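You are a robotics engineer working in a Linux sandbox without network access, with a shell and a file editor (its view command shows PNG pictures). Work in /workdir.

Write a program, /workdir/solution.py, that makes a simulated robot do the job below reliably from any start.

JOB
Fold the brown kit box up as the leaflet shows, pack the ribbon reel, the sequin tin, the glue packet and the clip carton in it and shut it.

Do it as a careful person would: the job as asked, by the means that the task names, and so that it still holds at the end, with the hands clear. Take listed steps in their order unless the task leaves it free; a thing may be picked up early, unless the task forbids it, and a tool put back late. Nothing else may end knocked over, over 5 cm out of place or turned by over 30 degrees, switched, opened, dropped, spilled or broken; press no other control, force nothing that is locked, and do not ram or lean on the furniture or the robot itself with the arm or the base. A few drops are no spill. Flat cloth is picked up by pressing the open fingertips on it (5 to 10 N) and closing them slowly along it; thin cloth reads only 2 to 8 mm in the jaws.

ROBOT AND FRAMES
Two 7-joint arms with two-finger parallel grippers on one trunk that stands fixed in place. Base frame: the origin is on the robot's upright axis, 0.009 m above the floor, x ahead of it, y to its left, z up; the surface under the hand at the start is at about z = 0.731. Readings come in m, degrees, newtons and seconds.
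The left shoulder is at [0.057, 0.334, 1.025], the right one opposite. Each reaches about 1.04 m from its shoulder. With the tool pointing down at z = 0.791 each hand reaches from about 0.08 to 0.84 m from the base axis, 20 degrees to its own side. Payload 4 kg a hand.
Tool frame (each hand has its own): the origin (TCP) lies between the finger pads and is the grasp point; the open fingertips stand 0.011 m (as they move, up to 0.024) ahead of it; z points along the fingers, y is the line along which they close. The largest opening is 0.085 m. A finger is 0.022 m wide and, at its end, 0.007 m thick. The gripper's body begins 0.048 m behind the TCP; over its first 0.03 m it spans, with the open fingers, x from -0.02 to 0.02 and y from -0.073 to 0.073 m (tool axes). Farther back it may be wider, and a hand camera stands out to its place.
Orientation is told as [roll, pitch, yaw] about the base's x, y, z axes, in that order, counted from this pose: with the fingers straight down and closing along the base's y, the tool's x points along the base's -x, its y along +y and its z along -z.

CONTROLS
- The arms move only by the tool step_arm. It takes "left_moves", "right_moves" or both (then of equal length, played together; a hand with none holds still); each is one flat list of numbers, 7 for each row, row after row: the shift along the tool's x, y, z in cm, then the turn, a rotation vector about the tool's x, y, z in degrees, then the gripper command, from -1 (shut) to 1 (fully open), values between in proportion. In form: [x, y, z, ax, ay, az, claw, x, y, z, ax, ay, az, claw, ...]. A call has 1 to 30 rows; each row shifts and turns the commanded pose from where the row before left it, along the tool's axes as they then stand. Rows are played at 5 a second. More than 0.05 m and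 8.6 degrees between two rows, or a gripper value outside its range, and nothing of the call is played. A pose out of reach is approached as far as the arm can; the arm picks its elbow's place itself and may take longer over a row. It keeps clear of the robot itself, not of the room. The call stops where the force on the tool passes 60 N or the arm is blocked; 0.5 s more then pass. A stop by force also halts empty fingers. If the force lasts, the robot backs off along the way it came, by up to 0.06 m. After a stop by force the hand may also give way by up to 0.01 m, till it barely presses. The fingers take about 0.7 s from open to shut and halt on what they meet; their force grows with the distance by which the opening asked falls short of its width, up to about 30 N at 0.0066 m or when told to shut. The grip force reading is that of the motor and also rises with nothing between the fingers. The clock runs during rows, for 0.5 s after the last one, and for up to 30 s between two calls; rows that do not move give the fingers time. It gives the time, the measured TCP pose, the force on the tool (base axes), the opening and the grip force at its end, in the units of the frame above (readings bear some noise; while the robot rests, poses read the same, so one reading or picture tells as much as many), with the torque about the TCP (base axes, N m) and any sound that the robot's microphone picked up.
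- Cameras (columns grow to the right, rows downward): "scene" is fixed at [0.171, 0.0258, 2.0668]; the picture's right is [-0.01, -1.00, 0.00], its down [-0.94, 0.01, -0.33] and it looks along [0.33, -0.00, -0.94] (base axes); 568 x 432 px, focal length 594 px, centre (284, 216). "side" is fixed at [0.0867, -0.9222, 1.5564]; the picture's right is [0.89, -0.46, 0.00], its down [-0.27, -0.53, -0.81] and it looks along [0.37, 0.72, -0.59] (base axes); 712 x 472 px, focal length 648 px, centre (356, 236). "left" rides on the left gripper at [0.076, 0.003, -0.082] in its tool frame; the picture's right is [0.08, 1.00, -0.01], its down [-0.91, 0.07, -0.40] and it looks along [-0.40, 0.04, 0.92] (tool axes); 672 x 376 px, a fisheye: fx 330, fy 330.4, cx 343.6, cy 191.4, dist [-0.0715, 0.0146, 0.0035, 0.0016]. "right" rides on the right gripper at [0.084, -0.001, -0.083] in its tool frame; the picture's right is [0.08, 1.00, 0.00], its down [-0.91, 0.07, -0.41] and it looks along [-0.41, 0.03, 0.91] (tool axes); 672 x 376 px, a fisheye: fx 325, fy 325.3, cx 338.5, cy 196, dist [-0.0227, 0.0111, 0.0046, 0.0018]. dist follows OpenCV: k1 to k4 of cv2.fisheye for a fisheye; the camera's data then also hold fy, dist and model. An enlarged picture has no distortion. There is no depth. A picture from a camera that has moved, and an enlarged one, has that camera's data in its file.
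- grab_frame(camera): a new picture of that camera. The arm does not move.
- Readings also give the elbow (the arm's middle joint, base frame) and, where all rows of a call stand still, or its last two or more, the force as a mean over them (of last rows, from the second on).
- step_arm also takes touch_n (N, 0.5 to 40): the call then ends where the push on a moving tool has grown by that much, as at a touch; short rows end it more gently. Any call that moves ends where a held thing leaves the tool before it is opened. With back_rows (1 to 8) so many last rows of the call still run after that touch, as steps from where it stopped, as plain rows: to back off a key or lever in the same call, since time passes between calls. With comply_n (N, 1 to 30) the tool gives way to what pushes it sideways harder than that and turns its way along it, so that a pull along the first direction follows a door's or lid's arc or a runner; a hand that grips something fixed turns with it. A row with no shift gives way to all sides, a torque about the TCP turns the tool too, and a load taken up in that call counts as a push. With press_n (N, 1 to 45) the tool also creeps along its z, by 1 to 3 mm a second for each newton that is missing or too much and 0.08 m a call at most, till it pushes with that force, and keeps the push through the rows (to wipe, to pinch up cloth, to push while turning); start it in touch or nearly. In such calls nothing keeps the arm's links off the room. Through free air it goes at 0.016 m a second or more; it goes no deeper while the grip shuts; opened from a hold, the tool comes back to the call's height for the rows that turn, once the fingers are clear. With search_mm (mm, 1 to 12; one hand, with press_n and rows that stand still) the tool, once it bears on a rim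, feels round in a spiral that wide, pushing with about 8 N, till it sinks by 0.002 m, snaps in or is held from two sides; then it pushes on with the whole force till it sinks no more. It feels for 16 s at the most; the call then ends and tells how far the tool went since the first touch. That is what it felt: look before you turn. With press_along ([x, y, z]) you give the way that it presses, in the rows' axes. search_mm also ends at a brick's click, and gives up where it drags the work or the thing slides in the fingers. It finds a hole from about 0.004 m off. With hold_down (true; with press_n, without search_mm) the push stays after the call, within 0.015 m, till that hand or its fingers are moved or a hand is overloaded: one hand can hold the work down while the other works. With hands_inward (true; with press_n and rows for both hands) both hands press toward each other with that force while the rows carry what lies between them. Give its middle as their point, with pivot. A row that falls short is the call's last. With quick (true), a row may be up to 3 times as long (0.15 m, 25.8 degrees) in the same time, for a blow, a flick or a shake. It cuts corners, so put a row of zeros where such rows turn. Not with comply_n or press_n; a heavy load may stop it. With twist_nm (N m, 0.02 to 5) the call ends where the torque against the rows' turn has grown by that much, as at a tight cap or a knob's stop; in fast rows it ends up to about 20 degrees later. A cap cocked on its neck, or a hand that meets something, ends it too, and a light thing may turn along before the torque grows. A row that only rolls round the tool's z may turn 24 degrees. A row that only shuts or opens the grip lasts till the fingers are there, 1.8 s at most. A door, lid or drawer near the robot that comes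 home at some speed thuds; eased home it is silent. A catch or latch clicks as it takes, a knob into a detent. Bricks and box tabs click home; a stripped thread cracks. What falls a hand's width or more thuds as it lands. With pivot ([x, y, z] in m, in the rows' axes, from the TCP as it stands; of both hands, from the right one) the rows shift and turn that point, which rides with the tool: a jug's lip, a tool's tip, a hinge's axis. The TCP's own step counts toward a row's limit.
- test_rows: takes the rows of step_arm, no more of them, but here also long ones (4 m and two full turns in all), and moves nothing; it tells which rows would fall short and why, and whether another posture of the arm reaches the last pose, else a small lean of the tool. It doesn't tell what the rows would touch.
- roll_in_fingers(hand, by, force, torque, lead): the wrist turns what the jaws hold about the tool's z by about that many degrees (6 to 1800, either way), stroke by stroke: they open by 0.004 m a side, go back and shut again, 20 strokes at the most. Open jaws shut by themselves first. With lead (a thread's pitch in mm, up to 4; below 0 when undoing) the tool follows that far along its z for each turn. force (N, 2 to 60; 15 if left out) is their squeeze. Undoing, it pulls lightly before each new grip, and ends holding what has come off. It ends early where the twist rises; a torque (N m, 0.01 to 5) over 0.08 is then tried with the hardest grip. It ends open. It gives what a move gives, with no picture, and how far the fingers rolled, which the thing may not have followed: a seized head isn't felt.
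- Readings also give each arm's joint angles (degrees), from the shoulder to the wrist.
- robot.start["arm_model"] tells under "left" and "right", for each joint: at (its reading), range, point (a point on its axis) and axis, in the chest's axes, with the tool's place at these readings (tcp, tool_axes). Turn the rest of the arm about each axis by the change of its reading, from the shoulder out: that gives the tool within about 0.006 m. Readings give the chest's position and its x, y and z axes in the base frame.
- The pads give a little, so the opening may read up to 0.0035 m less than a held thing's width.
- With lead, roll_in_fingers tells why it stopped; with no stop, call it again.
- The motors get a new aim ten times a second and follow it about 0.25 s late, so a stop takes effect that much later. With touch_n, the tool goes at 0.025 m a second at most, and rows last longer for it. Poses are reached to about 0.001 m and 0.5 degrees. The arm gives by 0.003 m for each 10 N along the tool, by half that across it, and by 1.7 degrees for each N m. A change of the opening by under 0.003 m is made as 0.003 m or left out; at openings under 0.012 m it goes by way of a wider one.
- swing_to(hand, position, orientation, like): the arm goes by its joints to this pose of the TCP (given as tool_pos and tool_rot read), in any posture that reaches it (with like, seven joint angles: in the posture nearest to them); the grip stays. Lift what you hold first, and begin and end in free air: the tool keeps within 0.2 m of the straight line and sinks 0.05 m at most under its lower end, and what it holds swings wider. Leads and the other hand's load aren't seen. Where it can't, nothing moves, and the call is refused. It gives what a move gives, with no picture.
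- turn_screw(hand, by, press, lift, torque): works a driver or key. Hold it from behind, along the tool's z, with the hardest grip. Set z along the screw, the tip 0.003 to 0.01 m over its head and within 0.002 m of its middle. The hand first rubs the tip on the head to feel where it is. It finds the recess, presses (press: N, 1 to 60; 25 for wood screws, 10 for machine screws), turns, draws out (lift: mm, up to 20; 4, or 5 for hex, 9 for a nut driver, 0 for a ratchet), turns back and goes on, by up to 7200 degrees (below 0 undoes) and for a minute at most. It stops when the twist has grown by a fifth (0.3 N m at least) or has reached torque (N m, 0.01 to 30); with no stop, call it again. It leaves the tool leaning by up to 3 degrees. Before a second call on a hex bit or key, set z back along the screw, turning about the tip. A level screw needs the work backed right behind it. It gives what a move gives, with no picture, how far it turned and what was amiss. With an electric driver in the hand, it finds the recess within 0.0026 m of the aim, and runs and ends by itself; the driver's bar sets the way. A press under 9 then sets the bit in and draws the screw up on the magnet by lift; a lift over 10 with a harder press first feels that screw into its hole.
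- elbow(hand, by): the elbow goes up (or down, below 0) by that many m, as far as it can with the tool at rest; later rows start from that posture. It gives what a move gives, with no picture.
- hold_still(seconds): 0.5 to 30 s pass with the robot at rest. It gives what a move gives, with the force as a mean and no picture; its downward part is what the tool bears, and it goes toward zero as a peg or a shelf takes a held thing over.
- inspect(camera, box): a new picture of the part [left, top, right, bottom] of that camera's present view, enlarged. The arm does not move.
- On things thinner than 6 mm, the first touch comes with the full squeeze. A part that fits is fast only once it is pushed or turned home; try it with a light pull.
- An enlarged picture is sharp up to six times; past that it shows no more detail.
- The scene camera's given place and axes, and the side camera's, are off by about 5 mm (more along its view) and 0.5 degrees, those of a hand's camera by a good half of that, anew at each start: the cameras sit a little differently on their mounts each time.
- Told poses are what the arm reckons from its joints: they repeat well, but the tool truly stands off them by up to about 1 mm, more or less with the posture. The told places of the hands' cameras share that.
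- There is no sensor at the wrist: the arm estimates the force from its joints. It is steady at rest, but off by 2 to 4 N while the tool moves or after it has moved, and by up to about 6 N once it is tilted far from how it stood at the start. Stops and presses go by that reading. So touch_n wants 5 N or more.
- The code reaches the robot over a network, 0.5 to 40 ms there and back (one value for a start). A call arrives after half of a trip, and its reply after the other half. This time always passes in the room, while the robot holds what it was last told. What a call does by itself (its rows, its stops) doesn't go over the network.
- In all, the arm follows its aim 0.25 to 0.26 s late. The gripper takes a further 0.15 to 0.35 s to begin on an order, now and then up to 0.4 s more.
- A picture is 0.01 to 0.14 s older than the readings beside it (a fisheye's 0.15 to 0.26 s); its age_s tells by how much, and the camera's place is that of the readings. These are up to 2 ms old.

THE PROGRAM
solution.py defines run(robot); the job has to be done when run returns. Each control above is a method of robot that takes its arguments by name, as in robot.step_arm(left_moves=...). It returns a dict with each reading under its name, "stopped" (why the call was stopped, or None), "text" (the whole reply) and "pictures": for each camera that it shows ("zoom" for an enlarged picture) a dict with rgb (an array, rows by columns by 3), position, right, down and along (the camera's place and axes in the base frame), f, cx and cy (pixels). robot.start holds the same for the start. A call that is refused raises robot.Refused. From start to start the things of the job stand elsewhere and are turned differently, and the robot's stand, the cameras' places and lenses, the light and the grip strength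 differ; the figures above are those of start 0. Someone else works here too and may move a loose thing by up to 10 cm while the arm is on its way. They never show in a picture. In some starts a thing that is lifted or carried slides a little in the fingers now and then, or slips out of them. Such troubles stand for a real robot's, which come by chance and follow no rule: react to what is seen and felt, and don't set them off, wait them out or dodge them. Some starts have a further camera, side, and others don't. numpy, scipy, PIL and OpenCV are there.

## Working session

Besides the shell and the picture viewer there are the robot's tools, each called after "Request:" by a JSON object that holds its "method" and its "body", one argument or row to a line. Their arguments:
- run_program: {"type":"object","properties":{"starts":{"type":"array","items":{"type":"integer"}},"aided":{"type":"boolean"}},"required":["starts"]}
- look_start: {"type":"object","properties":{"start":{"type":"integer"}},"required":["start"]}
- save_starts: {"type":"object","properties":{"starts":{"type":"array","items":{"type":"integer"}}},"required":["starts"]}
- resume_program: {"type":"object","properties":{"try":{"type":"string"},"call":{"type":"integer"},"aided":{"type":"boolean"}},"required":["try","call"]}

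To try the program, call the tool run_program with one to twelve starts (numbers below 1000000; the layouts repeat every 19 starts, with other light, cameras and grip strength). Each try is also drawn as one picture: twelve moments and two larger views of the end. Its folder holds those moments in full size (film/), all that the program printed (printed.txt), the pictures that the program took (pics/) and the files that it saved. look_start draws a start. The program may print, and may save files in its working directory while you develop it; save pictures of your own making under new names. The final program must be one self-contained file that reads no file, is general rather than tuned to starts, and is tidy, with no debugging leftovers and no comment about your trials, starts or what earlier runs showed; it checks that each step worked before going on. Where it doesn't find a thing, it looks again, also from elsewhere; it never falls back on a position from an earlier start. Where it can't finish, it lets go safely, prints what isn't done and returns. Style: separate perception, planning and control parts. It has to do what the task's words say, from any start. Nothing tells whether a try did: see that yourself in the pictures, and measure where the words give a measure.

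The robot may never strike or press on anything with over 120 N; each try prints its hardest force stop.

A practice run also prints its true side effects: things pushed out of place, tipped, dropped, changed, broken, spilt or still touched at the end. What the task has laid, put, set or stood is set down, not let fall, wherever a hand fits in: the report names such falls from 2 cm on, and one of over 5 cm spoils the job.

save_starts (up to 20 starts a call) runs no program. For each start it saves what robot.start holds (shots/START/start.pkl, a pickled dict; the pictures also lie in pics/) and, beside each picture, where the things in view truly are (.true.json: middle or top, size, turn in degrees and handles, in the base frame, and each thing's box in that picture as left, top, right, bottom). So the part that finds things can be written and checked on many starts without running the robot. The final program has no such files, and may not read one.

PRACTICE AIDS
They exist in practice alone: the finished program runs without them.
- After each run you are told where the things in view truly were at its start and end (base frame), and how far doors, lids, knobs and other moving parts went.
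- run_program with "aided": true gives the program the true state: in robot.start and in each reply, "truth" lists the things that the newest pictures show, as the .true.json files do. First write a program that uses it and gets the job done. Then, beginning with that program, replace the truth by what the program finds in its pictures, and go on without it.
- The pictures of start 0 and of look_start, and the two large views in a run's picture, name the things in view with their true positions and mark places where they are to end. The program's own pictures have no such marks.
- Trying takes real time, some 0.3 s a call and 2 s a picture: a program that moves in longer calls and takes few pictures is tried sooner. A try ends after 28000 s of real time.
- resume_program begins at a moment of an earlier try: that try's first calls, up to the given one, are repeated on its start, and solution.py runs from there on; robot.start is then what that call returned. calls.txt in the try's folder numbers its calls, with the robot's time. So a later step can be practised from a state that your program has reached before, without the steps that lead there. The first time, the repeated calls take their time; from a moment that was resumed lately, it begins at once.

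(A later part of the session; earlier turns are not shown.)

Request:
{"method": "run_program", "body": {
  "starts": [214,215,216,217,218,219,220,221,222,223,224,225]
}}

```text
start 214: the program ran to its end; ended at 611 s after 348 calls; force stops 0; side effects: none; picture: runs/078_start214/film.png
truly, at the start (base frame, m): brown kit box middle [0.566, 0.078, 0.733], turned 157.0 degrees; ribbon reel middle [0.589, 0.318, 0.74], turned -81.0 degrees; brown kit box inside top [0.565, 0.076, 0.734], turned 157.0 degrees; sequin tin middle [0.649, 0.34, 0.742], turned -97.0 degrees; glue packet middle [0.446, -0.397, 0.74], turned -134.0 degrees; clip carton middle [0.59, -0.332, 0.74], turned -83.0 degrees; brown kit box right front ear middle [0.513, 0.223, 0.733], turned to -0.0 degrees (shut 90.0, open 0.0); brown kit box right side middle [0.469, 0.119, 0.733], turned to 0.0 degrees (shut 90.0, open 0.0); brown kit box wall top middle [0.62, 0.205, 0.733], turned to -0.0 degrees (shut 90.0, open 0.0); brown kit box inner wall middle [0.631, 0.23, 0.733], turned to 0.0 degrees (shut 90.0, open 0.0); brown kit box front wall middle [0.609, 0.18, 0.733], turned to -0.0 degrees (shut 90.0, open 0.0); brown kit box lid flap middle [0.442, -0.214, 0.733], turned to 0.0 degrees (shut 90.0, open 0.0); brown kit box lid middle [0.481, -0.121, 0.733], turned to 0.0 degrees (shut 90.0, open 0.0); brown kit box right lid wing middle [0.392, -0.086, 0.733], turned to 0.0 degrees (shut 90.0, open 0.0); brown kit box left lid wing middle [0.568, -0.161, 0.733], turned to 0.0 degrees (shut 90.0, open 0.0); brown kit box back wall middle [0.523, -0.024, 0.733], turned to -0.0 degrees (shut 90.0, open 0.0)
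truly, at the end (base frame, m): brown kit box middle [0.547, 0.073, 0.733], turned 172.0 degrees; ribbon reel middle [0.518, 0.099, 0.743], turned -81.0 degrees; brown kit box inside top [0.547, 0.072, 0.734], turned 172.0 degrees; sequin tin middle [0.582, 0.091, 0.745], turned -67.0 degrees; clip carton middle [0.572, 0.024, 0.743], turned -98.0 degrees; brown kit box wall top middle [0.559, 0.156, 0.781], turned to 92.1 degrees (shut 90.0, open 0.0); brown kit box front wall middle [0.559, 0.159, 0.757], turned to 89.4 degrees (shut 90.0, open 0.0); brown kit box inner wall middle [0.558, 0.152, 0.757], turned to 87.0 degrees (shut 90.0, open 0.0); brown kit box lid flap middle [0.558, 0.148, 0.755], turned to 84.9 degrees (shut 90.0, open 0.0); brown kit box right front ear middle [0.507, 0.163, 0.757], turned to 89.6 degrees (shut 90.0, open 0.0); brown kit box left front ear middle [0.611, 0.149, 0.757], turned to 89.6 degrees (shut 90.0, open 0.0); brown kit box lid middle [0.546, 0.066, 0.777], turned to 94.8 degrees (shut 90.0, open 0.0); brown kit box right side middle [0.466, 0.084, 0.757], turned to 89.6 degrees (shut 90.0, open 0.0); brown kit box right lid wing middle [0.473, 0.079, 0.759], turned to 97.5 degrees (shut 90.0, open 0.0); brown kit box left lid wing middle [0.62, 0.058, 0.759], turned to 98.3 degrees (shut 90.0, open 0.0); brown kit box left side middle [0.628, 0.062, 0.757], turned to 89.6 degrees (shut 90.0, open 0.0)
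truly, parts that move: brown kit box right front ear turns from 90 (shut) to 0 (open) degrees: -0 at the start, -12.6 to 155.3 on the way, 89.6 at the end; brown kit box right side turns from 90 (shut) to 0 (open) degrees: 0 at the start, 0 to 140.5 on the way, 89.6 at the end; brown kit box wall top turns from 90 (shut) to 0 (open) degrees: -0 at the start, -0 to 93.1 on the way, 92.1 at the end; brown kit box inner wall turns from 90 (shut) to 0 (open) degrees: 0 at the start, 0 to 117.6 on the way, 87 at the end; brown kit box front wall turns from 90 (shut) to 0 (open) degrees: -0 at the start, -0.1 to 91.3 on the way, 89.4 at the end; brown kit box lid flap turns from 90 (shut) to 0 (open) degrees: 0 at the start, 0 to 106.5 on the way, 84.9 at the end; brown kit box lid turns from 90 (shut) to 0 (open) degrees: 0 at the start, -0.5 to 94.8 on the way, 94.8 at the end; brown kit box right lid wing turns from 90 (shut) to 0 (open) degrees: 0 at the start, 0 to 164.8 on the way, 97.5 at the end
The box is folded, packed and shut.

start 215: the program ran to its end; ended at 660 s after 381 calls; force stops 0; side effects: none; picture: runs/078_start215/film.png
truly, at the start (base frame, m): brown kit box middle [0.571, 0.144, 0.742], turned 169.0 degrees; ribbon reel middle [0.495, 0.44, 0.749], turned -92.0 degrees; brown kit box inside top [0.571, 0.142, 0.743], turned 169.0 degrees; sequin tin middle [0.611, 0.382, 0.75], turned -69.0 degrees; glue packet middle [0.43, -0.262, 0.75], turned -115.0 degrees; clip carton middle [0.603, -0.318, 0.749], turned -106.0 degrees; brown kit box right front ear middle [0.489, 0.275, 0.742], turned to -0.0 degrees (shut 90.0, open 0.0); brown kit box right side middle [0.467, 0.164, 0.742], turned to 0.0 degrees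 (shut 90.0, open 0.0); brown kit box front wall middle [0.592, 0.253, 0.742], turned to -0.0 degrees (shut 90.0, open 0.0); brown kit box wall top middle [0.597, 0.28, 0.742], turned to -0.0 degrees (shut 90.0, open 0.0); brown kit box inner wall middle [0.603, 0.306, 0.742], turned to 0.0 degrees (shut 90.0, open 0.0); brown kit box right lid wing middle [0.435, -0.053, 0.742], turned to 0.0 degrees (shut 90.0, open 0.0); brown kit box right back ear middle [0.446, 0.056, 0.742], turned to 0.0 degrees (shut 90.0, open 0.0); brown kit box lid middle [0.53, -0.068, 0.742], turned to 0.0 degrees (shut 90.0, open 0.0); brown kit box left front ear middle [0.696, 0.234, 0.742], turned to -0.0 degrees (shut 90.0, open 0.0); brown kit box lid flap middle [0.51, -0.167, 0.742], turned to 0.0 degrees (shut 90.0, open 0.0)
truly, at the end (base frame, m): brown kit box middle [0.497, 0.129, 0.742], turned 179.0 degrees; ribbon reel middle [0.464, 0.15, 0.752], turned -63.0 degrees; brown kit box inside top [0.497, 0.127, 0.743], turned 179.0 degrees; sequin tin middle [0.528, 0.148, 0.753], turned -39.0 degrees; glue packet middle [0.467, 0.086, 0.753], turned 89.0 degrees; clip carton middle [0.527, 0.086, 0.752], turned -91.0 degrees; brown kit box wall top middle [0.499, 0.213, 0.79], turned to 91.2 degrees (shut 90.0, open 0.0); brown kit box front wall middle [0.499, 0.216, 0.766], turned to 89.4 degrees (shut 90.0, open 0.0); brown kit box inner wall middle [0.499, 0.209, 0.766], turned to 88.0 degrees (shut 90.0, open 0.0); brown kit box lid flap middle [0.499, 0.204, 0.764], turned to 85.1 degrees (shut 90.0, open 0.0); brown kit box left front ear middle [0.552, 0.211, 0.766], turned to 89.6 degrees (shut 90.0, open 0.0); brown kit box right front ear middle [0.447, 0.214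, 0.766], turned to 89.6 degrees (shut 90.0, open 0.0); brown kit box lid middle [0.497, 0.122, 0.786], turned to 94.6 degrees (shut 90.0, open 0.0); brown kit box left lid wing middle [0.572, 0.123, 0.768], turned to 97.7 degrees (shut 90.0, open 0.0); brown kit box left side middle [0.579, 0.127, 0.766], turned to 89.6 degrees (shut 90.0, open 0.0); brown kit box right lid wing middle [0.423, 0.126, 0.768], turned to 98.1 degrees (shut 90.0, open 0.0)
truly, parts that move: brown kit box right front ear turns from 90 (shut) to 0 (open) degrees: -0 at the start, -12.9 to 153.9 on the way, 89.6 at the end; brown kit box right side turns from 90 (shut) to 0 (open) degrees: 0 at the start, 0 to 140.7 on the way, 89.6 at the end; brown kit box front wall turns from 90 (shut) to 0 (open) degrees: -0 at the start, -0.1 to 91.6 on the way, 89.4 at the end; brown kit box wall top turns from 90 (shut) to 0 (open) degrees: -0 at the start, -0 to 92.4 on the way, 91.2 at the end; brown kit box inner wall turns from 90 (shut) to 0 (open) degrees: 0 at the start, 0 to 118.9 on the way, 88 at the end; brown kit box right lid wing turns from 90 (shut) to 0 (open) degrees: 0 at the start, 0 to 165.9 on the way, 98.1 at the end; brown kit box right back ear turns from 90 (shut) to 0 (open) degrees: 0 at the start, -12.9 to 151.6 on the way, 89.4 at the end; brown kit box lid turns from 90 (shut) to 0 (open) degrees: 0 at the start, -0.1 to 94.6 on the way, 94.6 at the end
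The glue packet slipped out of the fingers.
The clip carton slipped out of the fingers.
The box is folded, packed and shut.

start 216: the program ran to its end; ended at 612 s after 337 calls; force stops 0; side effects: none; picture: runs/078_start216/film.png
truly, at the start (base frame, m): brown kit box middle [0.478, 0.134, 0.743], turned 170.0 degrees; ribbon reel middle [0.378, 0.349, 0.751], turned -88.0 degrees; brown kit box inside top [0.478, 0.132, 0.744], turned 170.0 degrees; sequin tin middle [0.514, 0.401, 0.751], turned -102.0 degrees; glue packet middle [0.433, -0.349, 0.752], turned -99.0 degrees; clip carton middle [0.496, -0.291, 0.75], turned -112.0 degrees; brown kit box inner wall middle [0.507, 0.296, 0.743], turned to 0.0 degrees (shut 90.0, open 0.0); brown kit box wall top middle [0.502, 0.27, 0.743], turned to -0.0 degrees (shut 90.0, open 0.0); brown kit box front wall middle [0.497, 0.243, 0.743], turned to -0.0 degrees (shut 90.0, open 0.0); brown kit box right front ear middle [0.394, 0.263, 0.743], turned to -0.0 degrees (shut 90.0, open 0.0); brown kit box left front ear middle [0.602, 0.226, 0.743], turned to -0.0 degrees (shut 90.0, open 0.0); brown kit box lid middle [0.44, -0.079, 0.743], turned to 0.0 degrees (shut 90.0, open 0.0); brown kit box left lid wing middle [0.534, -0.099, 0.743], turned to 0.0 degrees (shut 90.0, open 0.0); brown kit box right side middle [0.374, 0.152, 0.743], turned to 0.0 degrees (shut 90.0, open 0.0); brown kit box lid flap middle [0.422, -0.179, 0.743], turned to 0.0 degrees (shut 90.0, open 0.0); brown kit box back wall middle [0.459, 0.025, 0.743], turned to -0.0 degrees (shut 90.0, open 0.0)
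truly, at the end (base frame, m): brown kit box middle [0.478, 0.136, 0.743], turned 170.0 degrees; ribbon reel middle [0.45, 0.163, 0.754], turned -58.0 degrees; brown kit box inside top [0.477, 0.135, 0.744], turned 170.0 degrees; sequin tin middle [0.511, 0.15, 0.754], turned -89.0 degrees; glue packet middle [0.439, 0.101, 0.755], turned -101.0 degrees; clip carton middle [0.499, 0.089, 0.753], turned -100.0 degrees; brown kit box wall top middle [0.493, 0.218, 0.791], turned to 90.9 degrees (shut 90.0, open 0.0); brown kit box front wall middle [0.493, 0.222, 0.767], turned to 89.4 degrees (shut 90.0, open 0.0); brown kit box inner wall middle [0.492, 0.215, 0.767], turned to 88.2 degrees (shut 90.0, open 0.0); brown kit box lid flap middle [0.491, 0.211, 0.765], turned to 86.2 degrees (shut 90.0, open 0.0); brown kit box right front ear middle [0.441, 0.228, 0.767], turned to 89.6 degrees (shut 90.0, open 0.0); brown kit box left front ear middle [0.544, 0.209, 0.767], turned to 89.6 degrees (shut 90.0, open 0.0); brown kit box lid middle [0.476, 0.13, 0.787], turned to 93.7 degrees (shut 90.0, open 0.0); brown kit box right lid wing middle [0.404, 0.146, 0.769], turned to 97.9 degrees (shut 90.0, open 0.0); brown kit box left lid wing middle [0.551, 0.119, 0.769], turned to 96.4 degrees (shut 90.0, open 0.0); brown kit box right side middle [0.397, 0.151, 0.767], turned to 89.5 degrees (shut 90.0, open 0.0)
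truly, parts that move: brown kit box inner wall turns from 90 (shut) to 0 (open) degrees: 0 at the start, 0 to 117.5 on the way, 88.2 at the end; brown kit box wall top turns from 90 (shut) to 0 (open) degrees: -0 at the start, -0.1 to 91.9 on the way, 90.9 at the end; brown kit box front wall turns from 90 (shut) to 0 (open) degrees: -0 at the start, -0.1 to 91.6 on the way, 89.4 at the end; brown kit box right front ear turns from 90 (shut) to 0 (open) degrees: -0 at the start, -11.5 to 154.7 on the way, 89.6 at the end; brown kit box left front ear turns from 90 (shut) to 0 (open) degrees: -0 at the start, -11.5 to 156 on the way, 89.6 at the end; brown kit box lid turns from 90 (shut) to 0 (open) degrees: 0 at the start, -0.1 to 93.7 on the way, 93.7 at the end; brown kit box left lid wing turns from 90 (shut) to 0 (open) degrees: 0 at the start, 0 to 162.9 on the way, 96.4 at the end; brown kit box right side turns from 90 (shut) to 0 (open) degrees: 0 at the start, 0 to 140 on the way, 89.5 at the end
The sequin tin slipped out of the fingers.
The box is folded, packed and shut.

start 217: the program ran to its end; ended at 619 s after 359 calls; force stops 0; side effects: none; picture: runs/078_start217/film.png
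truly, at the start (base frame, m): brown kit box middle [0.495, 0.039, 0.74], turned 172.0 degrees; ribbon reel middle [0.504, 0.297, 0.748], turned -71.0 degrees; brown kit box inside top [0.494, 0.037, 0.742], turned 172.0 degrees; sequin tin middle [0.57, 0.335, 0.749], turned -51.0 degrees; glue packet middle [0.51, -0.346, 0.749], turned -110.0 degrees; clip carton middle [0.681, -0.387, 0.748], turned -143.0 degrees; brown kit box lid middle [0.466, -0.176, 0.74], turned to -0.0 degrees (shut 90.0, open 0.0); brown kit box lid flap middle [0.453, -0.276, 0.74], turned to 0.0 degrees (shut 90.0, open 0.0); brown kit box left lid wing middle [0.56, -0.192, 0.74], turned to 0.0 degrees (shut 90.0, open 0.0); brown kit box right lid wing middle [0.371, -0.166, 0.74], turned to 0.0 degrees (shut 90.0, open 0.0); brown kit box back wall middle [0.48, -0.071, 0.74], turned to -0.0 degrees (shut 90.0, open 0.0); brown kit box left back ear middle [0.585, -0.085, 0.74], turned to 0.0 degrees (shut 90.0, open 0.0); brown kit box right front ear middle [0.405, 0.164, 0.74], turned to -0.0 degrees (shut 90.0, open 0.0); brown kit box wall top middle [0.513, 0.175, 0.74], turned to -0.0 degrees (shut 90.0, open 0.0); brown kit box inner wall middle [0.517, 0.202, 0.74], turned to 0.0 degrees (shut 90.0, open 0.0); brown kit box front wall middle [0.509, 0.148, 0.74], turned to -0.0 degrees (shut 90.0, open 0.0)
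truly, at the end (base frame, m): brown kit box middle [0.553, 0.074, 0.74], turned 178.0 degrees; ribbon reel middle [0.519, 0.096, 0.751], turned -56.0 degrees; brown kit box inside top [0.553, 0.073, 0.742], turned 178.0 degrees; sequin tin middle [0.583, 0.094, 0.752], turned -21.0 degrees; glue packet middle [0.522, 0.031, 0.752], turned -91.0 degrees; clip carton middle [0.583, 0.028, 0.751], turned -91.0 degrees; brown kit box wall top middle [0.555, 0.158, 0.788], turned to 91.6 degrees (shut 90.0, open 0.0); brown kit box front wall middle [0.555, 0.161, 0.765], turned to 89.4 degrees (shut 90.0, open 0.0); brown kit box inner wall middle [0.555, 0.154, 0.765], turned to 87.5 degrees (shut 90.0, open 0.0); brown kit box lid flap middle [0.555, 0.15, 0.762], turned to 85.3 degrees (shut 90.0, open 0.0); brown kit box left front ear middle [0.607, 0.156, 0.765], turned to 89.6 degrees (shut 90.0, open 0.0); brown kit box right front ear middle [0.502, 0.159, 0.765], turned to 89.6 degrees (shut 90.0, open 0.0); brown kit box lid middle [0.552, 0.067, 0.785], turned to 94.4 degrees (shut 90.0, open 0.0); brown kit box left lid wing middle [0.627, 0.068, 0.767], turned to 98.0 degrees (shut 90.0, open 0.0); brown kit box right lid wing middle [0.479, 0.072, 0.767], turned to 99.1 degrees (shut 90.0, open 0.0); brown kit box left side middle [0.634, 0.072, 0.765], turned to 89.6 degrees (shut 90.0, open 0.0)
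truly, parts that move: brown kit box lid turns from 90 (shut) to 0 (open) degrees: -0 at the start, -0.1 to 94.4 on the way, 94.4 at the end; brown kit box lid flap turns from 90 (shut) to 0 (open) degrees: 0 at the start, 0 to 109.3 on the way, 85.3 at the end; brown kit box left lid wing turns from 90 (shut) to 0 (open) degrees: 0 at the start, 0 to 165.7 on the way, 98 at the end; brown kit box right lid wing turns from 90 (shut) to 0 (open) degrees: 0 at the start, 0 to 167.3 on the way, 99.1 at the end; brown kit box back wall turns from 90 (shut) to 0 (open) degrees: -0 at the start, -0.2 to 90.5 on the way, 87.9 at the end; brown kit box left back ear turns from 90 (shut) to 0 (open) degrees: 0 at the start, -10.8 to 152.1 on the way, 89.4 at the end; brown kit box right front ear turns from 90 (shut) to 0 (open) degrees: -0 at the start, -13.4 to 154.8 on the way, 89.6 at the end; brown kit box wall top turns from 90 (shut) to 0 (open) degrees: -0 at the start, -0 to 92.7 on the way, 91.6 at the end
The box is folded, packed and shut.

start 218: the program ran to its end; ended at 639 s after 366 calls; force stops 0; side effects: none; picture: runs/078_start218/film.png
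truly, at the start (base frame, m): brown kit box middle [0.525, 0.09, 0.736], turned 174.0 degrees; ribbon reel middle [0.485, 0.348, 0.744], turned -104.0 degrees; brown kit box inside top [0.524, 0.088, 0.738], turned 174.0 degrees; sequin tin middle [0.612, 0.324, 0.745], turned -134.0 degrees; glue packet middle [0.431, -0.283, 0.745], turned -98.0 degrees; clip carton middle [0.517, -0.34, 0.744], turned -92.0 degrees; brown kit box lid flap middle [0.493, -0.225, 0.736], turned to 0.0 degrees (shut 90.0, open 0.0); brown kit box left lid wing middle [0.598, -0.138, 0.736], turned to 0.0 degrees (shut 90.0, open 0.0); brown kit box lid middle [0.503, -0.125, 0.736], turned to 0.0 degrees (shut 90.0, open 0.0); brown kit box right lid wing middle [0.407, -0.119, 0.736], turned to 0.0 degrees (shut 90.0, open 0.0); brown kit box inner wall middle [0.541, 0.254, 0.736], turned to 0.0 degrees (shut 90.0, open 0.0); brown kit box right front ear middle [0.431, 0.213, 0.736], turned to -0.0 degrees (shut 90.0, open 0.0); brown kit box wall top middle [0.538, 0.228, 0.736], turned to -0.0 degrees (shut 90.0, open 0.0); brown kit box back wall middle [0.513, -0.02, 0.736], turned to -0.0 degrees (shut 90.0, open 0.0); brown kit box front wall middle [0.536, 0.2, 0.736], turned to -0.0 degrees (shut 90.0, open 0.0); brown kit box left back ear middle [0.618, -0.03, 0.736], turned to 0.0 degrees (shut 90.0, open 0.0)
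truly, at the end (base frame, m): brown kit box middle [0.489, 0.116, 0.736], turned -179.0 degrees; ribbon reel middle [0.455, 0.135, 0.747], turned -74.0 degrees; brown kit box inside top [0.489, 0.114, 0.738], turned -179.0 degrees; sequin tin middle [0.52, 0.136, 0.748], turned -104.0 degrees; glue packet middle [0.459, 0.071, 0.748], turned 91.0 degrees; clip carton middle [0.52, 0.074, 0.747], turned -89.0 degrees; brown kit box wall top middle [0.487, 0.2, 0.784], turned to 91.2 degrees (shut 90.0, open 0.0); brown kit box front wall middle [0.487, 0.203, 0.761], turned to 89.4 degrees (shut 90.0, open 0.0); brown kit box inner wall middle [0.487, 0.196, 0.761], turned to 88.0 degrees (shut 90.0, open 0.0); brown kit box lid flap middle [0.487, 0.192, 0.758], turned to 85.9 degrees (shut 90.0, open 0.0); brown kit box right front ear middle [0.435, 0.199, 0.761], turned to 89.6 degrees (shut 90.0, open 0.0); brown kit box left front ear middle [0.54, 0.201, 0.761], turned to 89.6 degrees (shut 90.0, open 0.0); brown kit box lid middle [0.489, 0.11, 0.781], turned to 94.0 degrees (shut 90.0, open 0.0); brown kit box right lid wing middle [0.414, 0.111, 0.763], turned to 98.3 degrees (shut 90.0, open 0.0); brown kit box right side middle [0.407, 0.115, 0.761], turned to 89.5 degrees (shut 90.0, open 0.0); brown kit box left lid wing middle [0.563, 0.114, 0.763], turned to 97.9 degrees (shut 90.0, open 0.0)
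truly, parts that move: brown kit box lid flap turns from 90 (shut) to 0 (open) degrees: 0 at the start, 0 to 108 on the way, 85.9 at the end; brown kit box left lid wing turns from 90 (shut) to 0 (open) degrees: 0 at the start, 0 to 165.5 on the way, 97.9 at the end; brown kit box lid turns from 90 (shut) to 0 (open) degrees: 0 at the start, -0.1 to 94 on the way, 94 at the end; brown kit box right lid wing turns from 90 (shut) to 0 (open) degrees: 0 at the start, 0 to 166 on the way, 98.3 at the end; brown kit box inner wall turns from 90 (shut) to 0 (open) degrees: 0 at the start, 0 to 118.7 on the way, 88 at the end; brown kit box right front ear turns from 90 (shut) to 0 (open) degrees: -0 at the start, -14 to 154.7 on the way, 89.6 at the end; brown kit box wall top turns from 90 (shut) to 0 (open) degrees: -0 at the start, -0 to 92 on the way, 91.2 at the end; brown kit box back wall turns from 90 (shut) to 0 (open) degrees: -0 at the start, -0.1 to 90.5 on the way, 88.4 at the end
The glue packet slipped out of the fingers.
The box is folded, packed and shut.

start 219: the program ran to its end; ended at 627 s after 354 calls; force stops 0; side effects: none; picture: runs/078_start219/film.png
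truly, at the start (base frame, m): brown kit box middle [0.458, 0.04, 0.735], turned -169.0 degrees; ribbon reel middle [0.376, 0.302, 0.742], turned -94.0 degrees; brown kit box inside top [0.459, 0.039, 0.737], turned -169.0 degrees; sequin tin middle [0.474, 0.297, 0.744], turned -74.0 degrees; glue packet middle [0.438, -0.36, 0.744], turned -56.0 degrees; clip carton middle [0.518, -0.384, 0.742], turned -125.0 degrees; brown kit box lid flap middle [0.517, -0.271, 0.735], turned to 0.0 degrees (shut 90.0, open 0.0); brown kit box lid middle [0.498, -0.172, 0.735], turned to 0.0 degrees (shut 90.0, open 0.0); brown kit box right lid wing middle [0.405, -0.193, 0.735], turned to 0.0 degrees (shut 90.0, open 0.0); brown kit box left lid wing middle [0.593, -0.158, 0.735], turned to 0.0 degrees (shut 90.0, open 0.0); brown kit box back wall middle [0.479, -0.068, 0.735], turned to -0.0 degrees (shut 90.0, open 0.0); brown kit box right back ear middle [0.375, -0.087, 0.735], turned to 0.0 degrees (shut 90.0, open 0.0); brown kit box left back ear middle [0.582, -0.048, 0.735], turned to 0.0 degrees (shut 90.0, open 0.0); brown kit box front wall middle [0.438, 0.149, 0.735], turned to -0.0 degrees (shut 90.0, open 0.0); brown kit box wall top middle [0.433, 0.176, 0.735], turned to -0.0 degrees (shut 90.0, open 0.0); brown kit box inner wall middle [0.428, 0.203, 0.735], turned to 0.0 degrees (shut 90.0, open 0.0)
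truly, at the end (base frame, m): brown kit box middle [0.421, 0.039, 0.735], turned -167.0 degrees; ribbon reel middle [0.383, 0.051, 0.745], turned -64.0 degrees; brown kit box inside top [0.421, 0.037, 0.737], turned -167.0 degrees; sequin tin middle [0.446, 0.065, 0.747], turned -44.0 degrees; glue packet middle [0.403, -0.01, 0.747], turned -77.0 degrees; clip carton middle [0.461, 0.005, 0.745], turned -77.0 degrees; brown kit box wall top middle [0.401, 0.12, 0.783], turned to 90.1 degrees (shut 90.0, open 0.0); brown kit box front wall middle [0.401, 0.123, 0.759], turned to 89.4 degrees (shut 90.0, open 0.0); brown kit box inner wall middle [0.402, 0.116, 0.76], turned to 89.0 degrees (shut 90.0, open 0.0); brown kit box lid flap middle [0.403, 0.112, 0.757], turned to 84.9 degrees (shut 90.0, open 0.0); brown kit box right front ear middle [0.35, 0.108, 0.759], turned to 89.6 degrees (shut 90.0, open 0.0); brown kit box left front ear middle [0.452, 0.132, 0.759], turned to 89.6 degrees (shut 90.0, open 0.0); brown kit box lid middle [0.422, 0.032, 0.78], turned to 94.7 degrees (shut 90.0, open 0.0); brown kit box right lid wing middle [0.35, 0.017, 0.761], turned to 98.3 degrees (shut 90.0, open 0.0); brown kit box right side middle [0.341, 0.02, 0.759], turned to 89.6 degrees (shut 90.0, open 0.0); brown kit box left side middle [0.5, 0.058, 0.759], turned to 89.6 degrees (shut 90.0, open 0.0)
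truly, parts that move: brown kit box lid flap turns from 90 (shut) to 0 (open) degrees: 0 at the start, 0 to 107.1 on the way, 84.9 at the end; brown kit box lid turns from 90 (shut) to 0 (open) degrees: 0 at the start, -0.1 to 94.7 on the way, 94.7 at the end; brown kit box right lid wing turns from 90 (shut) to 0 (open) degrees: 0 at the start, 0 to 166.1 on the way, 98.3 at the end; brown kit box left lid wing turns from 90 (shut) to 0 (open) degrees: 0 at the start, 0 to 163.5 on the way, 96.7 at the end; brown kit box back wall turns from 90 (shut) to 0 (open) degrees: -0 at the start, -0.1 to 90.5 on the way, 88 at the end; brown kit box right back ear turns from 90 (shut) to 0 (open) degrees: 0 at the start, -11.3 to 153.1 on the way, 90 at the end; brown kit box left back ear turns from 90 (shut) to 0 (open) degrees: 0 at the start, -10.1 to 152.7 on the way, 90 at the end; brown kit box front wall turns from 90 (shut) to 0 (open) degrees: -0 at the start, -0.1 to 92.3 on the way, 89.4 at the end
The box is folded, packed and shut.

start 220: the program ran to its end; ended at 646 s after 377 calls; force stops 0; side effects: none; picture: runs/078_start220/film.png
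truly, at the start (base frame, m): brown kit box middle [0.513, 0.107, 0.736], turned -178.0 degrees; ribbon reel middle [0.486, 0.347, 0.744], turned -60.0 degrees; brown kit box inside top [0.513, 0.105, 0.738], turned -178.0 degrees; sequin tin middle [0.589, 0.344, 0.744], turned -87.0 degrees; glue packet middle [0.527, -0.273, 0.745], turned -79.0 degrees; clip carton middle [0.693, -0.331, 0.744], turned -130.0 degrees; brown kit box lid flap middle [0.525, -0.21, 0.736], turned to 0.0 degrees (shut 90.0, open 0.0); brown kit box lid middle [0.521, -0.109, 0.736], turned to 0.0 degrees (shut 90.0, open 0.0); brown kit box right lid wing middle [0.426, -0.116, 0.736], turned to 0.0 degrees (shut 90.0, open 0.0); brown kit box left lid wing middle [0.617, -0.108, 0.736], turned to 0.0 degrees (shut 90.0, open 0.0); brown kit box wall top middle [0.507, 0.245, 0.736], turned to -0.0 degrees (shut 90.0, open 0.0); brown kit box inner wall middle [0.506, 0.272, 0.736], turned to 0.0 degrees (shut 90.0, open 0.0); brown kit box front wall middle [0.509, 0.218, 0.736], turned to -0.0 degrees (shut 90.0, open 0.0); brown kit box back wall middle [0.517, -0.004, 0.736], turned to -0.0 degrees (shut 90.0, open 0.0); brown kit box right front ear middle [0.403, 0.215, 0.736], turned to -0.0 degrees (shut 90.0, open 0.0); brown kit box right back ear middle [0.412, -0.007, 0.736], turned to 0.0 degrees (shut 90.0, open 0.0)
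truly, at the end (base frame, m): brown kit box middle [0.505, 0.119, 0.736], turned -170.0 degrees; ribbon reel middle [0.469, 0.134, 0.747], turned -30.0 degrees; brown kit box inside top [0.505, 0.117, 0.738], turned -170.0 degrees; sequin tin middle [0.532, 0.145, 0.747], turned -57.0 degrees; glue packet middle [0.484, 0.073, 0.748], turned -80.0 degrees; clip carton middle [0.542, 0.082, 0.747], turned -80.0 degrees; brown kit box wall top middle [0.49, 0.201, 0.784], turned to 91.9 degrees (shut 90.0, open 0.0); brown kit box front wall middle [0.489, 0.204, 0.76], turned to 89.4 degrees (shut 90.0, open 0.0); brown kit box inner wall middle [0.49, 0.197, 0.76], turned to 87.2 degrees (shut 90.0, open 0.0); brown kit box lid flap middle [0.491, 0.193, 0.758], turned to 84.9 degrees (shut 90.0, open 0.0); brown kit box left front ear middle [0.541, 0.21, 0.76], turned to 89.6 degrees (shut 90.0, open 0.0); brown kit box right front ear middle [0.438, 0.191, 0.76], turned to 89.6 degrees (shut 90.0, open 0.0); brown kit box lid middle [0.506, 0.112, 0.781], turned to 94.7 degrees (shut 90.0, open 0.0); brown kit box left lid wing middle [0.578, 0.128, 0.762], turned to 99.4 degrees (shut 90.0, open 0.0); brown kit box left side middle [0.585, 0.134, 0.76], turned to 89.6 degrees (shut 90.0, open 0.0); brown kit box right lid wing middle [0.432, 0.101, 0.762], turned to 97.8 degrees (shut 90.0, open 0.0)
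truly, parts that move: brown kit box lid flap turns from 90 (shut) to 0 (open) degrees: 0 at the start, 0 to 106.8 on the way, 84.9 at the end; brown kit box lid turns from 90 (shut) to 0 (open) degrees: 0 at the start, 0 to 94.8 on the way, 94.7 at the end; brown kit box right lid wing turns from 90 (shut) to 0 (open) degrees: 0 at the start, 0 to 165.2 on the way, 97.8 at the end; brown kit box left lid wing turns from 90 (shut) to 0 (open) degrees: 0 at the start, 0 to 168 on the way, 99.4 at the end; brown kit box wall top turns from 90 (shut) to 0 (open) degrees: -0 at the start, -0 to 93.1 on the way, 91.9 at the end; brown kit box inner wall turns from 90 (shut) to 0 (open) degrees: 0 at the start, 0 to 118.1 on the way, 87.2 at the end; brown kit box front wall turns from 90 (shut) to 0 (open) degrees: -0 at the start, -0.1 to 91.1 on the way, 89.4 at the end; brown kit box back wall turns from 90 (shut) to 0 (open) degrees: -0 at the start, -0.1 to 90.5 on the way, 87.6 at the end
The box is folded, packed and shut.

start 221: the program ran to its end; ended at 623 s after 353 calls; force stops 0; side effects: none; picture: runs/078_start221/film.png
truly, at the start (base frame, m): brown kit box middle [0.586, 0.027, 0.732], turned -179.0 degrees; ribbon reel middle [0.523, 0.307, 0.739], turned -99.0 degrees; brown kit box inside top [0.586, 0.025, 0.734], turned -179.0 degrees; sequin tin middle [0.608, 0.289, 0.74], turned -94.0 degrees; glue packet middle [0.522, -0.372, 0.741], turned -75.0 degrees; clip carton middle [0.608, -0.402, 0.74], turned -85.0 degrees; brown kit box right front ear middle [0.478, 0.137, 0.732], turned to -0.0 degrees (shut 90.0, open 0.0); brown kit box right lid wing middle [0.496, -0.195, 0.732], turned to 0.0 degrees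 (shut 90.0, open 0.0); brown kit box lid flap middle [0.593, -0.29, 0.732], turned to 0.0 degrees (shut 90.0, open 0.0); brown kit box lid middle [0.591, -0.189, 0.732], turned to 0.0 degrees (shut 90.0, open 0.0); brown kit box right side middle [0.481, 0.025, 0.732], turned to 0.0 degrees (shut 90.0, open 0.0); brown kit box wall top middle [0.583, 0.165, 0.732], turned to -0.0 degrees (shut 90.0, open 0.0); brown kit box front wall middle [0.584, 0.138, 0.732], turned to -0.0 degrees (shut 90.0, open 0.0); brown kit box inner wall middle [0.583, 0.192, 0.732], turned to 0.0 degrees (shut 90.0, open 0.0); brown kit box right back ear middle [0.483, -0.086, 0.732], turned to 0.0 degrees (shut 90.0, open 0.0); brown kit box back wall middle [0.589, -0.084, 0.732], turned to -0.0 degrees (shut 90.0, open 0.0)
truly, at the end (base frame, m): brown kit box middle [0.533, 0.032, 0.732], turned -170.0 degrees; ribbon reel middle [0.496, 0.047, 0.742], turned -69.0 degrees; brown kit box inside top [0.533, 0.031, 0.734], turned -170.0 degrees; sequin tin middle [0.56, 0.059, 0.743], turned -64.0 degrees; glue packet middle [0.51, -0.014, 0.744], turned -81.0 degrees; clip carton middle [0.57, -0.003, 0.743], turned -80.0 degrees; brown kit box wall top middle [0.518, 0.115, 0.78], turned to 90.9 degrees (shut 90.0, open 0.0); brown kit box front wall middle [0.518, 0.118, 0.756], turned to 89.4 degrees (shut 90.0, open 0.0); brown kit box inner wall middle [0.519, 0.111, 0.756], turned to 88.3 degrees (shut 90.0, open 0.0); brown kit box lid flap middle [0.52, 0.106, 0.754], turned to 85.0 degrees (shut 90.0, open 0.0); brown kit box right front ear middle [0.467, 0.106, 0.756], turned to 89.6 degrees (shut 90.0, open 0.0); brown kit box left front ear middle [0.57, 0.123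, 0.756], turned to 89.6 degrees (shut 90.0, open 0.0); brown kit box lid middle [0.534, 0.025, 0.777], turned to 94.7 degrees (shut 90.0, open 0.0); brown kit box right lid wing middle [0.46, 0.015, 0.758], turned to 99.1 degrees (shut 90.0, open 0.0); brown kit box right side middle [0.452, 0.019, 0.756], turned to 89.6 degrees (shut 90.0, open 0.0); brown kit box left side middle [0.613, 0.046, 0.756], turned to 89.6 degrees (shut 90.0, open 0.0)
truly, parts that move: brown kit box right front ear turns from 90 (shut) to 0 (open) degrees: -0 at the start, -10.8 to 153.8 on the way, 89.6 at the end; brown kit box right lid wing turns from 90 (shut) to 0 (open) degrees: 0 at the start, 0 to 167.4 on the way, 99.1 at the end; brown kit box lid flap turns from 90 (shut) to 0 (open) degrees: 0 at the start, 0 to 109.5 on the way, 85 at the end; brown kit box lid turns from 90 (shut) to 0 (open) degrees: 0 at the start, -0.1 to 94.7 on the way, 94.7 at the end; brown kit box right side turns from 90 (shut) to 0 (open) degrees: 0 at the start, 0 to 139.7 on the way, 89.6 at the end; brown kit box wall top turns from 90 (shut) to 0 (open) degrees: -0 at the start, -0.3 to 92.1 on the way, 90.9 at the end; brown kit box front wall turns from 90 (shut) to 0 (open) degrees: -0 at the start, -0.1 to 93.3 on the way, 89.4 at the end; brown kit box inner wall turns from 90 (shut) to 0 (open) degrees: 0 at the start, 0 to 123.9 on the way, 88.3 at the end
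The box is folded, packed and shut.

start 222: the program ran to its end; ended at 649 s after 368 calls; force stops 0; side effects: none; picture: runs/078_start222/film.png
truly, at the start (base frame, m): brown kit box middle [0.373, -0.049, 0.748], turned 175.0 degrees; ribbon reel middle [0.38, 0.196, 0.756], turned -91.0 degrees; brown kit box inside top [0.373, -0.05, 0.749], turned 175.0 degrees; sequin tin middle [0.483, 0.193, 0.756], turned -134.0 degrees; glue packet middle [0.317, -0.467, 0.756], turned -84.0 degrees; clip carton middle [0.434, -0.461, 0.755], turned -71.0 degrees; white t-shirt middle [0.594, -0.68, 0.785], its own corners (two of the hem, then the upper outer ends) [[0.6, -0.618, 0.752], [0.598, -0.681, 0.752], [0.497, -0.71, 0.752], [0.676, -0.638, 0.752]], the middle of its top edge [0.583, -0.77, 0.754], 19% lying open; laundry tray middle [0.588, -0.678, 0.775], turned -95.0 degrees; brown kit box left front ear middle [0.487, 0.055, 0.748], turned to -0.0 degrees (shut 90.0, open 0.0); brown kit box wall top middle [0.384, 0.089, 0.748], turned to -0.0 degrees (shut 90.0, open 0.0); brown kit box front wall middle [0.382, 0.062, 0.748], turned to -0.0 degrees (shut 90.0, open 0.0); brown kit box inner wall middle [0.386, 0.116, 0.748], turned to 0.0 degrees (shut 90.0, open 0.0); brown kit box left lid wing middle [0.45, -0.275, 0.748], turned to 0.0 degrees (shut 90.0, open 0.0); brown kit box lid flap middle [0.347, -0.365, 0.748], turned to 0.0 degrees (shut 90.0, open 0.0); brown kit box left side middle [0.478, -0.057, 0.748], turned to 0.0 degrees (shut 90.0, open 0.0); brown kit box right front ear middle [0.277, 0.072, 0.748], turned to -0.0 degrees (shut 90.0, open 0.0)
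truly, at the end (base frame, m): brown kit box middle [0.466, 0.071, 0.748], turned 164.0 degrees; ribbon reel middle [0.439, 0.1, 0.759], turned -61.0 degrees; brown kit box inside top [0.466, 0.069, 0.749], turned 164.0 degrees; sequin tin middle [0.501, 0.081, 0.759], turned -44.0 degrees; glue packet middle [0.426, 0.038, 0.759], turned -106.0 degrees; clip carton middle [0.485, 0.022, 0.758], turned 74.0 degrees; brown kit box wall top middle [0.489, 0.151, 0.796], turned to 91.1 degrees (shut 90.0, open 0.0); brown kit box front wall middle [0.489, 0.154, 0.772], turned to 89.4 degrees (shut 90.0, open 0.0); brown kit box inner wall middle [0.488, 0.147, 0.772], turned to 88.0 degrees (shut 90.0, open 0.0); brown kit box lid flap middle [0.486, 0.143, 0.77], turned to 85.2 degrees (shut 90.0, open 0.0); brown kit box right front ear middle [0.438, 0.165, 0.772], turned to 89.6 degrees (shut 90.0, open 0.0); brown kit box left front ear middle [0.539, 0.137, 0.772], turned to 89.6 degrees (shut 90.0, open 0.0); brown kit box lid middle [0.464, 0.064, 0.793], turned to 94.6 degrees (shut 90.0, open 0.0); tumbler middle [0.5, 0.422, 0.792], turned -113.0 degrees; brown kit box right lid wing middle [0.393, 0.087, 0.774], turned to 97.7 degrees (shut 90.0, open 0.0); brown kit box right side middle [0.387, 0.093, 0.772], turned to 89.6 degrees (shut 90.0, open 0.0)
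truly, parts that move: brown kit box left front ear turns from 90 (shut) to 0 (open) degrees: -0 at the start, -8 to 155.5 on the way, 89.6 at the end; brown kit box wall top turns from 90 (shut) to 0 (open) degrees: -0 at the start, -0 to 92.1 on the way, 91.1 at the end; brown kit box front wall turns from 90 (shut) to 0 (open) degrees: -0 at the start, -0 to 91.6 on the way, 89.4 at the end; brown kit box inner wall turns from 90 (shut) to 0 (open) degrees: 0 at the start, 0 to 117.7 on the way, 88 at the end; brown kit box left lid wing turns from 90 (shut) to 0 (open) degrees: 0 at the start, 0 to 164.8 on the way, 97.6 at the end; brown kit box lid flap turns from 90 (shut) to 0 (open) degrees: 0 at the start, 0 to 110.5 on the way, 85.2 at the end; brown kit box left side turns from 90 (shut) to 0 (open) degrees: 0 at the start, 0 to 138.4 on the way, 89.6 at the end; brown kit box right front ear turns from 90 (shut) to 0 (open) degrees: -0 at the start, -13.1 to 165.5 on the way, 89.6 at the end
The box is folded, packed and shut.

start 223: the program ran to its end; ended at 615 s after 351 calls; force stops 0; side effects: none; picture: runs/078_start223/film.png
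truly, at the start (base frame, m): brown kit box middle [0.609, 0.018, 0.734], turned -178.0 degrees; ribbon reel middle [0.469, 0.291, 0.741], turned -111.0 degrees; brown kit box inside top [0.609, 0.016, 0.736], turned -178.0 degrees; sequin tin middle [0.599, 0.257, 0.742], turned -81.0 degrees; glue packet middle [0.536, -0.398, 0.742], turned -99.0 degrees; clip carton middle [0.656, -0.409, 0.742], turned -111.0 degrees; brown kit box right front ear middle [0.5, 0.127, 0.734], turned to -0.0 degrees (shut 90.0, open 0.0); brown kit box wall top middle [0.604, 0.156, 0.734], turned to -0.0 degrees (shut 90.0, open 0.0); brown kit box front wall middle [0.605, 0.128, 0.734], turned to -0.0 degrees (shut 90.0, open 0.0); brown kit box inner wall middle [0.604, 0.183, 0.734], turned to 0.0 degrees (shut 90.0, open 0.0); brown kit box right side middle [0.503, 0.014, 0.734], turned to 0.0 degrees (shut 90.0, open 0.0); brown kit box left front ear middle [0.711, 0.133, 0.734], turned to -0.0 degrees (shut 90.0, open 0.0); brown kit box right lid wing middle [0.52, -0.205, 0.734], turned to 0.0 degrees (shut 90.0, open 0.0); brown kit box left side middle [0.714, 0.021, 0.734], turned to 0.0 degrees (shut 90.0, open 0.0); brown kit box right back ear middle [0.507, -0.096, 0.734], turned to 0.0 degrees (shut 90.0, open 0.0); brown kit box lid middle [0.615, -0.198, 0.734], turned to 0.0 degrees (shut 90.0, open 0.0)
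truly, at the end (base frame, m): brown kit box middle [0.527, 0.0, 0.734], turned -167.0 degrees; ribbon reel middle [0.489, 0.012, 0.744], turned -81.0 degrees; brown kit box inside top [0.528, -0.002, 0.736], turned -167.0 degrees; sequin tin middle [0.554, 0.027, 0.745], turned -51.0 degrees; glue packet middle [0.51, -0.048, 0.745], turned -77.0 degrees; clip carton middle [0.568, -0.035, 0.745], turned -77.0 degrees; brown kit box wall top middle [0.508, 0.081, 0.782], turned to 90.8 degrees (shut 90.0, open 0.0); brown kit box front wall middle [0.507, 0.084, 0.758], turned to 89.4 degrees (shut 90.0, open 0.0); brown kit box inner wall middle [0.509, 0.077, 0.758], turned to 88.4 degrees (shut 90.0, open 0.0); brown kit box lid flap middle [0.51, 0.073, 0.756], turned to 84.9 degrees (shut 90.0, open 0.0); brown kit box right front ear middle [0.457, 0.069, 0.758], turned to 89.6 degrees (shut 90.0, open 0.0); brown kit box left front ear middle [0.559, 0.093, 0.758], turned to 89.6 degrees (shut 90.0, open 0.0); brown kit box lid middle [0.529, -0.007, 0.779], turned to 94.8 degrees (shut 90.0, open 0.0); brown kit box right side middle [0.448, -0.019, 0.758], turned to 89.6 degrees (shut 90.0, open 0.0); brown kit box right lid wing middle [0.456, -0.022, 0.76], turned to 97.1 degrees (shut 90.0, open 0.0); brown kit box left lid wing middle [0.601, 0.012, 0.76], turned to 98.3 degrees (shut 90.0, open 0.0)
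truly, parts that move: brown kit box right front ear turns from 90 (shut) to 0 (open) degrees: -0 at the start, -10.3 to 154.8 on the way, 89.6 at the end; brown kit box wall top turns from 90 (shut) to 0 (open) degrees: -0 at the start, -0 to 92 on the way, 90.8 at the end; brown kit box front wall turns from 90 (shut) to 0 (open) degrees: -0 at the start, -0.1 to 92.5 on the way, 89.4 at the end; brown kit box inner wall turns from 90 (shut) to 0 (open) degrees: 0 at the start, 0 to 119.6 on the way, 88.4 at the end; brown kit box right side turns from 90 (shut) to 0 (open) degrees: 0 at the start, 0 to 139.4 on the way, 89.6 at the end; brown kit box left front ear turns from 90 (shut) to 0 (open) degrees: -0 at the start, -9.4 to 154.9 on the way, 89.6 at the end; brown kit box right lid wing turns from 90 (shut) to 0 (open) degrees: 0 at the start, 0 to 164.2 on the way, 97.1 at the end; brown kit box left side turns from 90 (shut) to 0 (open) degrees: 0 at the start, 0 to 139 on the way, 89.6 at the end
The box is folded, packed and shut.

start 224: the program ran to its end; ended at 722 s after 428 calls; force stops 0; side effects: none; picture: runs/078_start224/film.png
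truly, at the start (base frame, m): brown kit box middle [0.503, 0.014, 0.737], turned 154.0 degrees; ribbon reel middle [0.41, 0.281, 0.744], turned -83.0 degrees; brown kit box inside top [0.503, 0.012, 0.738], turned 154.0 degrees; sequin tin middle [0.52, 0.28, 0.746], turned -105.0 degrees; glue packet middle [0.389, -0.439, 0.745], turned -83.0 degrees; clip carton middle [0.532, -0.38, 0.744], turned -62.0 degrees; brown kit box left lid wing middle [0.495, -0.225, 0.737], turned to 0.0 degrees (shut 90.0, open 0.0); brown kit box right front ear middle [0.457, 0.161, 0.737], turned to -0.0 degrees (shut 90.0, open 0.0); brown kit box lid flap middle [0.366, -0.272, 0.737], turned to 0.0 degrees (shut 90.0, open 0.0); brown kit box inner wall middle [0.575, 0.163, 0.737], turned to 0.0 degrees (shut 90.0, open 0.0); brown kit box wall top middle [0.563, 0.138, 0.737], turned to -0.0 degrees (shut 90.0, open 0.0); brown kit box left back ear middle [0.551, -0.131, 0.737], turned to 0.0 degrees (shut 90.0, open 0.0); brown kit box front wall middle [0.551, 0.114, 0.737], turned to -0.0 degrees (shut 90.0, open 0.0); brown kit box lid middle [0.41, -0.181, 0.737], turned to 0.0 degrees (shut 90.0, open 0.0); pen pot middle [0.474, -0.611, 0.784], turned -51.0 degrees; white t-shirt middle [0.748, -0.578, 0.775], its own corners (two of the hem, then the upper outer ends) [[0.743, -0.516, 0.741], [0.752, -0.579, 0.741], [0.657, -0.624, 0.741], [0.822, -0.523, 0.741]], the middle of its top edge [0.751, -0.668, 0.743], 19% lying open
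truly, at the end (base frame, m): brown kit box middle [0.508, 0.031, 0.737], turned 164.0 degrees; brown kit box inside top [0.507, 0.03, 0.738], turned 164.0 degrees; glue packet middle [0.468, 0.0, 0.748], turned -107.0 degrees; clip carton middle [0.526, -0.019, 0.747], turned 73.0 degrees; brown kit box wall top middle [0.532, 0.112, 0.785], turned to 91.6 degrees (shut 90.0, open 0.0); brown kit box front wall middle [0.532, 0.115, 0.761], turned to 89.4 degrees (shut 90.0, open 0.0); brown kit box inner wall middle [0.53, 0.108, 0.761], turned to 87.5 degrees (shut 90.0, open 0.0); brown kit box lid flap middle [0.529, 0.104, 0.759], turned to 85.8 degrees (shut 90.0, open 0.0); brown kit box left front ear middle [0.582, 0.097, 0.761], turned to 89.6 degrees (shut 90.0, open 0.0); brown kit box lid middle [0.506, 0.025, 0.782], turned to 94.0 degrees (shut 90.0, open 0.0); brown kit box right lid wing middle [0.435, 0.049, 0.763], turned to 98.0 degrees (shut 90.0, open 0.0); brown kit box left lid wing middle [0.578, 0.006, 0.763], turned to 97.8 degrees (shut 90.0, open 0.0); brown kit box right side middle [0.43, 0.055, 0.761], turned to 89.6 degrees (shut 90.0, open 0.0); brown kit box left side middle [0.586, 0.008, 0.761], turned to 89.6 degrees (shut 90.0, open 0.0); box leaflet middle [0.766, 0.002, 0.868], turned -93.0 degrees; brown kit box back wall middle [0.483, -0.052, 0.761], turned to 88.3 degrees (shut 90.0, open 0.0)
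truly, parts that move: brown kit box left lid wing turns from 90 (shut) to 0 (open) degrees: 0 at the start, 0 to 165.3 on the way, 97.8 at the end; brown kit box right front ear turns from 90 (shut) to 0 (open) degrees: -0 at the start, -12.9 to 154.7 on the way, 89.6 at the end; brown kit box lid flap turns from 90 (shut) to 0 (open) degrees: 0 at the start, 0 to 107.5 on the way, 85.8 at the end; brown kit box inner wall turns from 90 (shut) to 0 (open) degrees: 0 at the start, 0 to 118.1 on the way, 87.5 at the end; brown kit box wall top turns from 90 (shut) to 0 (open) degrees: -0 at the start, -0 to 92.8 on the way, 91.6 at the end; brown kit box left back ear turns from 90 (shut) to 0 (open) degrees: 0 at the start, -10.5 to 151.9 on the way, 89.5 at the end; brown kit box front wall turns from 90 (shut) to 0 (open) degrees: -0 at the start, -0.1 to 91 on the way, 89.4 at the end; brown kit box lid turns from 90 (shut) to 0 (open) degrees: 0 at the start, -0.1 to 94 on the way, 94 at the end
The box is folded, packed and shut.

start 225: the program ran to its end; ended at 617 s after 357 calls; force stops 0; side effects: none; picture: runs/078_start225/film.png
truly, at the start (base frame, m): brown kit box middle [0.54, 0.069, 0.738], turned -167.0 degrees; ribbon reel middle [0.492, 0.365, 0.745], turned -100.0 degrees; brown kit box inside top [0.541, 0.067, 0.739], turned -167.0 degrees; sequin tin middle [0.595, 0.346, 0.747], turned -110.0 degrees; glue packet middle [0.557, -0.316, 0.747], turned -103.0 degrees; clip carton middle [0.718, -0.345, 0.746], turned -118.0 degrees; brown kit box inner wall middle [0.502, 0.23, 0.738], turned to 0.0 degrees (shut 90.0, open 0.0); brown kit box wall top middle [0.508, 0.204, 0.738], turned to -0.0 degrees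 (shut 90.0, open 0.0); brown kit box front wall middle [0.515, 0.177, 0.738], turned to -0.0 degrees (shut 90.0, open 0.0); brown kit box left front ear middle [0.617, 0.203, 0.738], turned to -0.0 degrees (shut 90.0, open 0.0); brown kit box right front ear middle [0.412, 0.154, 0.738], turned to -0.0 degrees (shut 90.0, open 0.0); brown kit box right back ear middle [0.463, -0.062, 0.738], turned to 0.0 degrees (shut 90.0, open 0.0); brown kit box right lid wing middle [0.497, -0.166, 0.738], turned to 0.0 degrees (shut 90.0, open 0.0); brown kit box lid middle [0.59, -0.141, 0.738], turned to 0.0 degrees (shut 90.0, open 0.0); brown kit box back wall middle [0.565, -0.039, 0.738], turned to -0.0 degrees (shut 90.0, open 0.0); brown kit box left side middle [0.643, 0.093, 0.738], turned to 0.0 degrees (shut 90.0, open 0.0)
truly, at the end (base frame, m): brown kit box middle [0.497, 0.073, 0.738], turned -163.0 degrees; ribbon reel middle [0.46, 0.082, 0.748], turned -69.0 degrees; brown kit box inside top [0.498, 0.071, 0.739], turned -163.0 degrees; sequin tin middle [0.521, 0.102, 0.75], turned -80.0 degrees; glue packet middle [0.482, 0.022, 0.75], turned 107.0 degrees; clip carton middle [0.54, 0.04, 0.749], turned -73.0 degrees; brown kit box wall top middle [0.473, 0.153, 0.786], turned to 91.9 degrees (shut 90.0, open 0.0); brown kit box front wall middle [0.472, 0.156, 0.762], turned to 89.4 degrees (shut 90.0, open 0.0); brown kit box inner wall middle [0.474, 0.149, 0.762], turned to 87.2 degrees (shut 90.0, open 0.0); brown kit box lid flap middle [0.476, 0.145, 0.76], turned to 84.9 degrees (shut 90.0, open 0.0); brown kit box left front ear middle [0.524, 0.168, 0.762], turned to 89.6 degrees (shut 90.0, open 0.0); brown kit box right front ear middle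 [0.423, 0.138, 0.762], turned to 89.6 degrees (shut 90.0, open 0.0); brown kit box lid middle [0.499, 0.066, 0.783], turned to 94.8 degrees (shut 90.0, open 0.0); brown kit box left lid wing middle [0.57, 0.09, 0.764], turned to 98.3 degrees (shut 90.0, open 0.0); brown kit box left side middle [0.575, 0.096, 0.762], turned to 89.6 degrees (shut 90.0, open 0.0); brown kit box right side middle [0.419, 0.05, 0.762], turned to 89.6 degrees (shut 90.0, open 0.0)
truly, parts that move: brown kit box inner wall turns from 90 (shut) to 0 (open) degrees: 0 at the start, 0 to 116.9 on the way, 87.2 at the end; brown kit box wall top turns from 90 (shut) to 0 (open) degrees: -0 at the start, -0 to 93.1 on the way, 91.9 at the end; brown kit box front wall turns from 90 (shut) to 0 (open) degrees: -0 at the start, -0.1 to 91.7 on the way, 89.4 at the end; brown kit box left front ear turns from 90 (shut) to 0 (open) degrees: -0 at the start, -9.6 to 156 on the way, 89.6 at the end; brown kit box right front ear turns from 90 (shut) to 0 (open) degrees: -0 at the start, -11.5 to 154.4 on the way, 89.6 at the end; brown kit box right back ear turns from 90 (shut) to 0 (open) degrees: 0 at the start, -11.5 to 151.9 on the way, 89.4 at the end; brown kit box right lid wing turns from 90 (shut) to 0 (open) degrees: 0 at the start, 0 to 164.6 on the way, 97.4 at the end; brown kit box lid turns from 90 (shut) to 0 (open) degrees: 0 at the start, 0 to 94.8 on the way, 94.8 at the end
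The box is folded, packed and shut.
```

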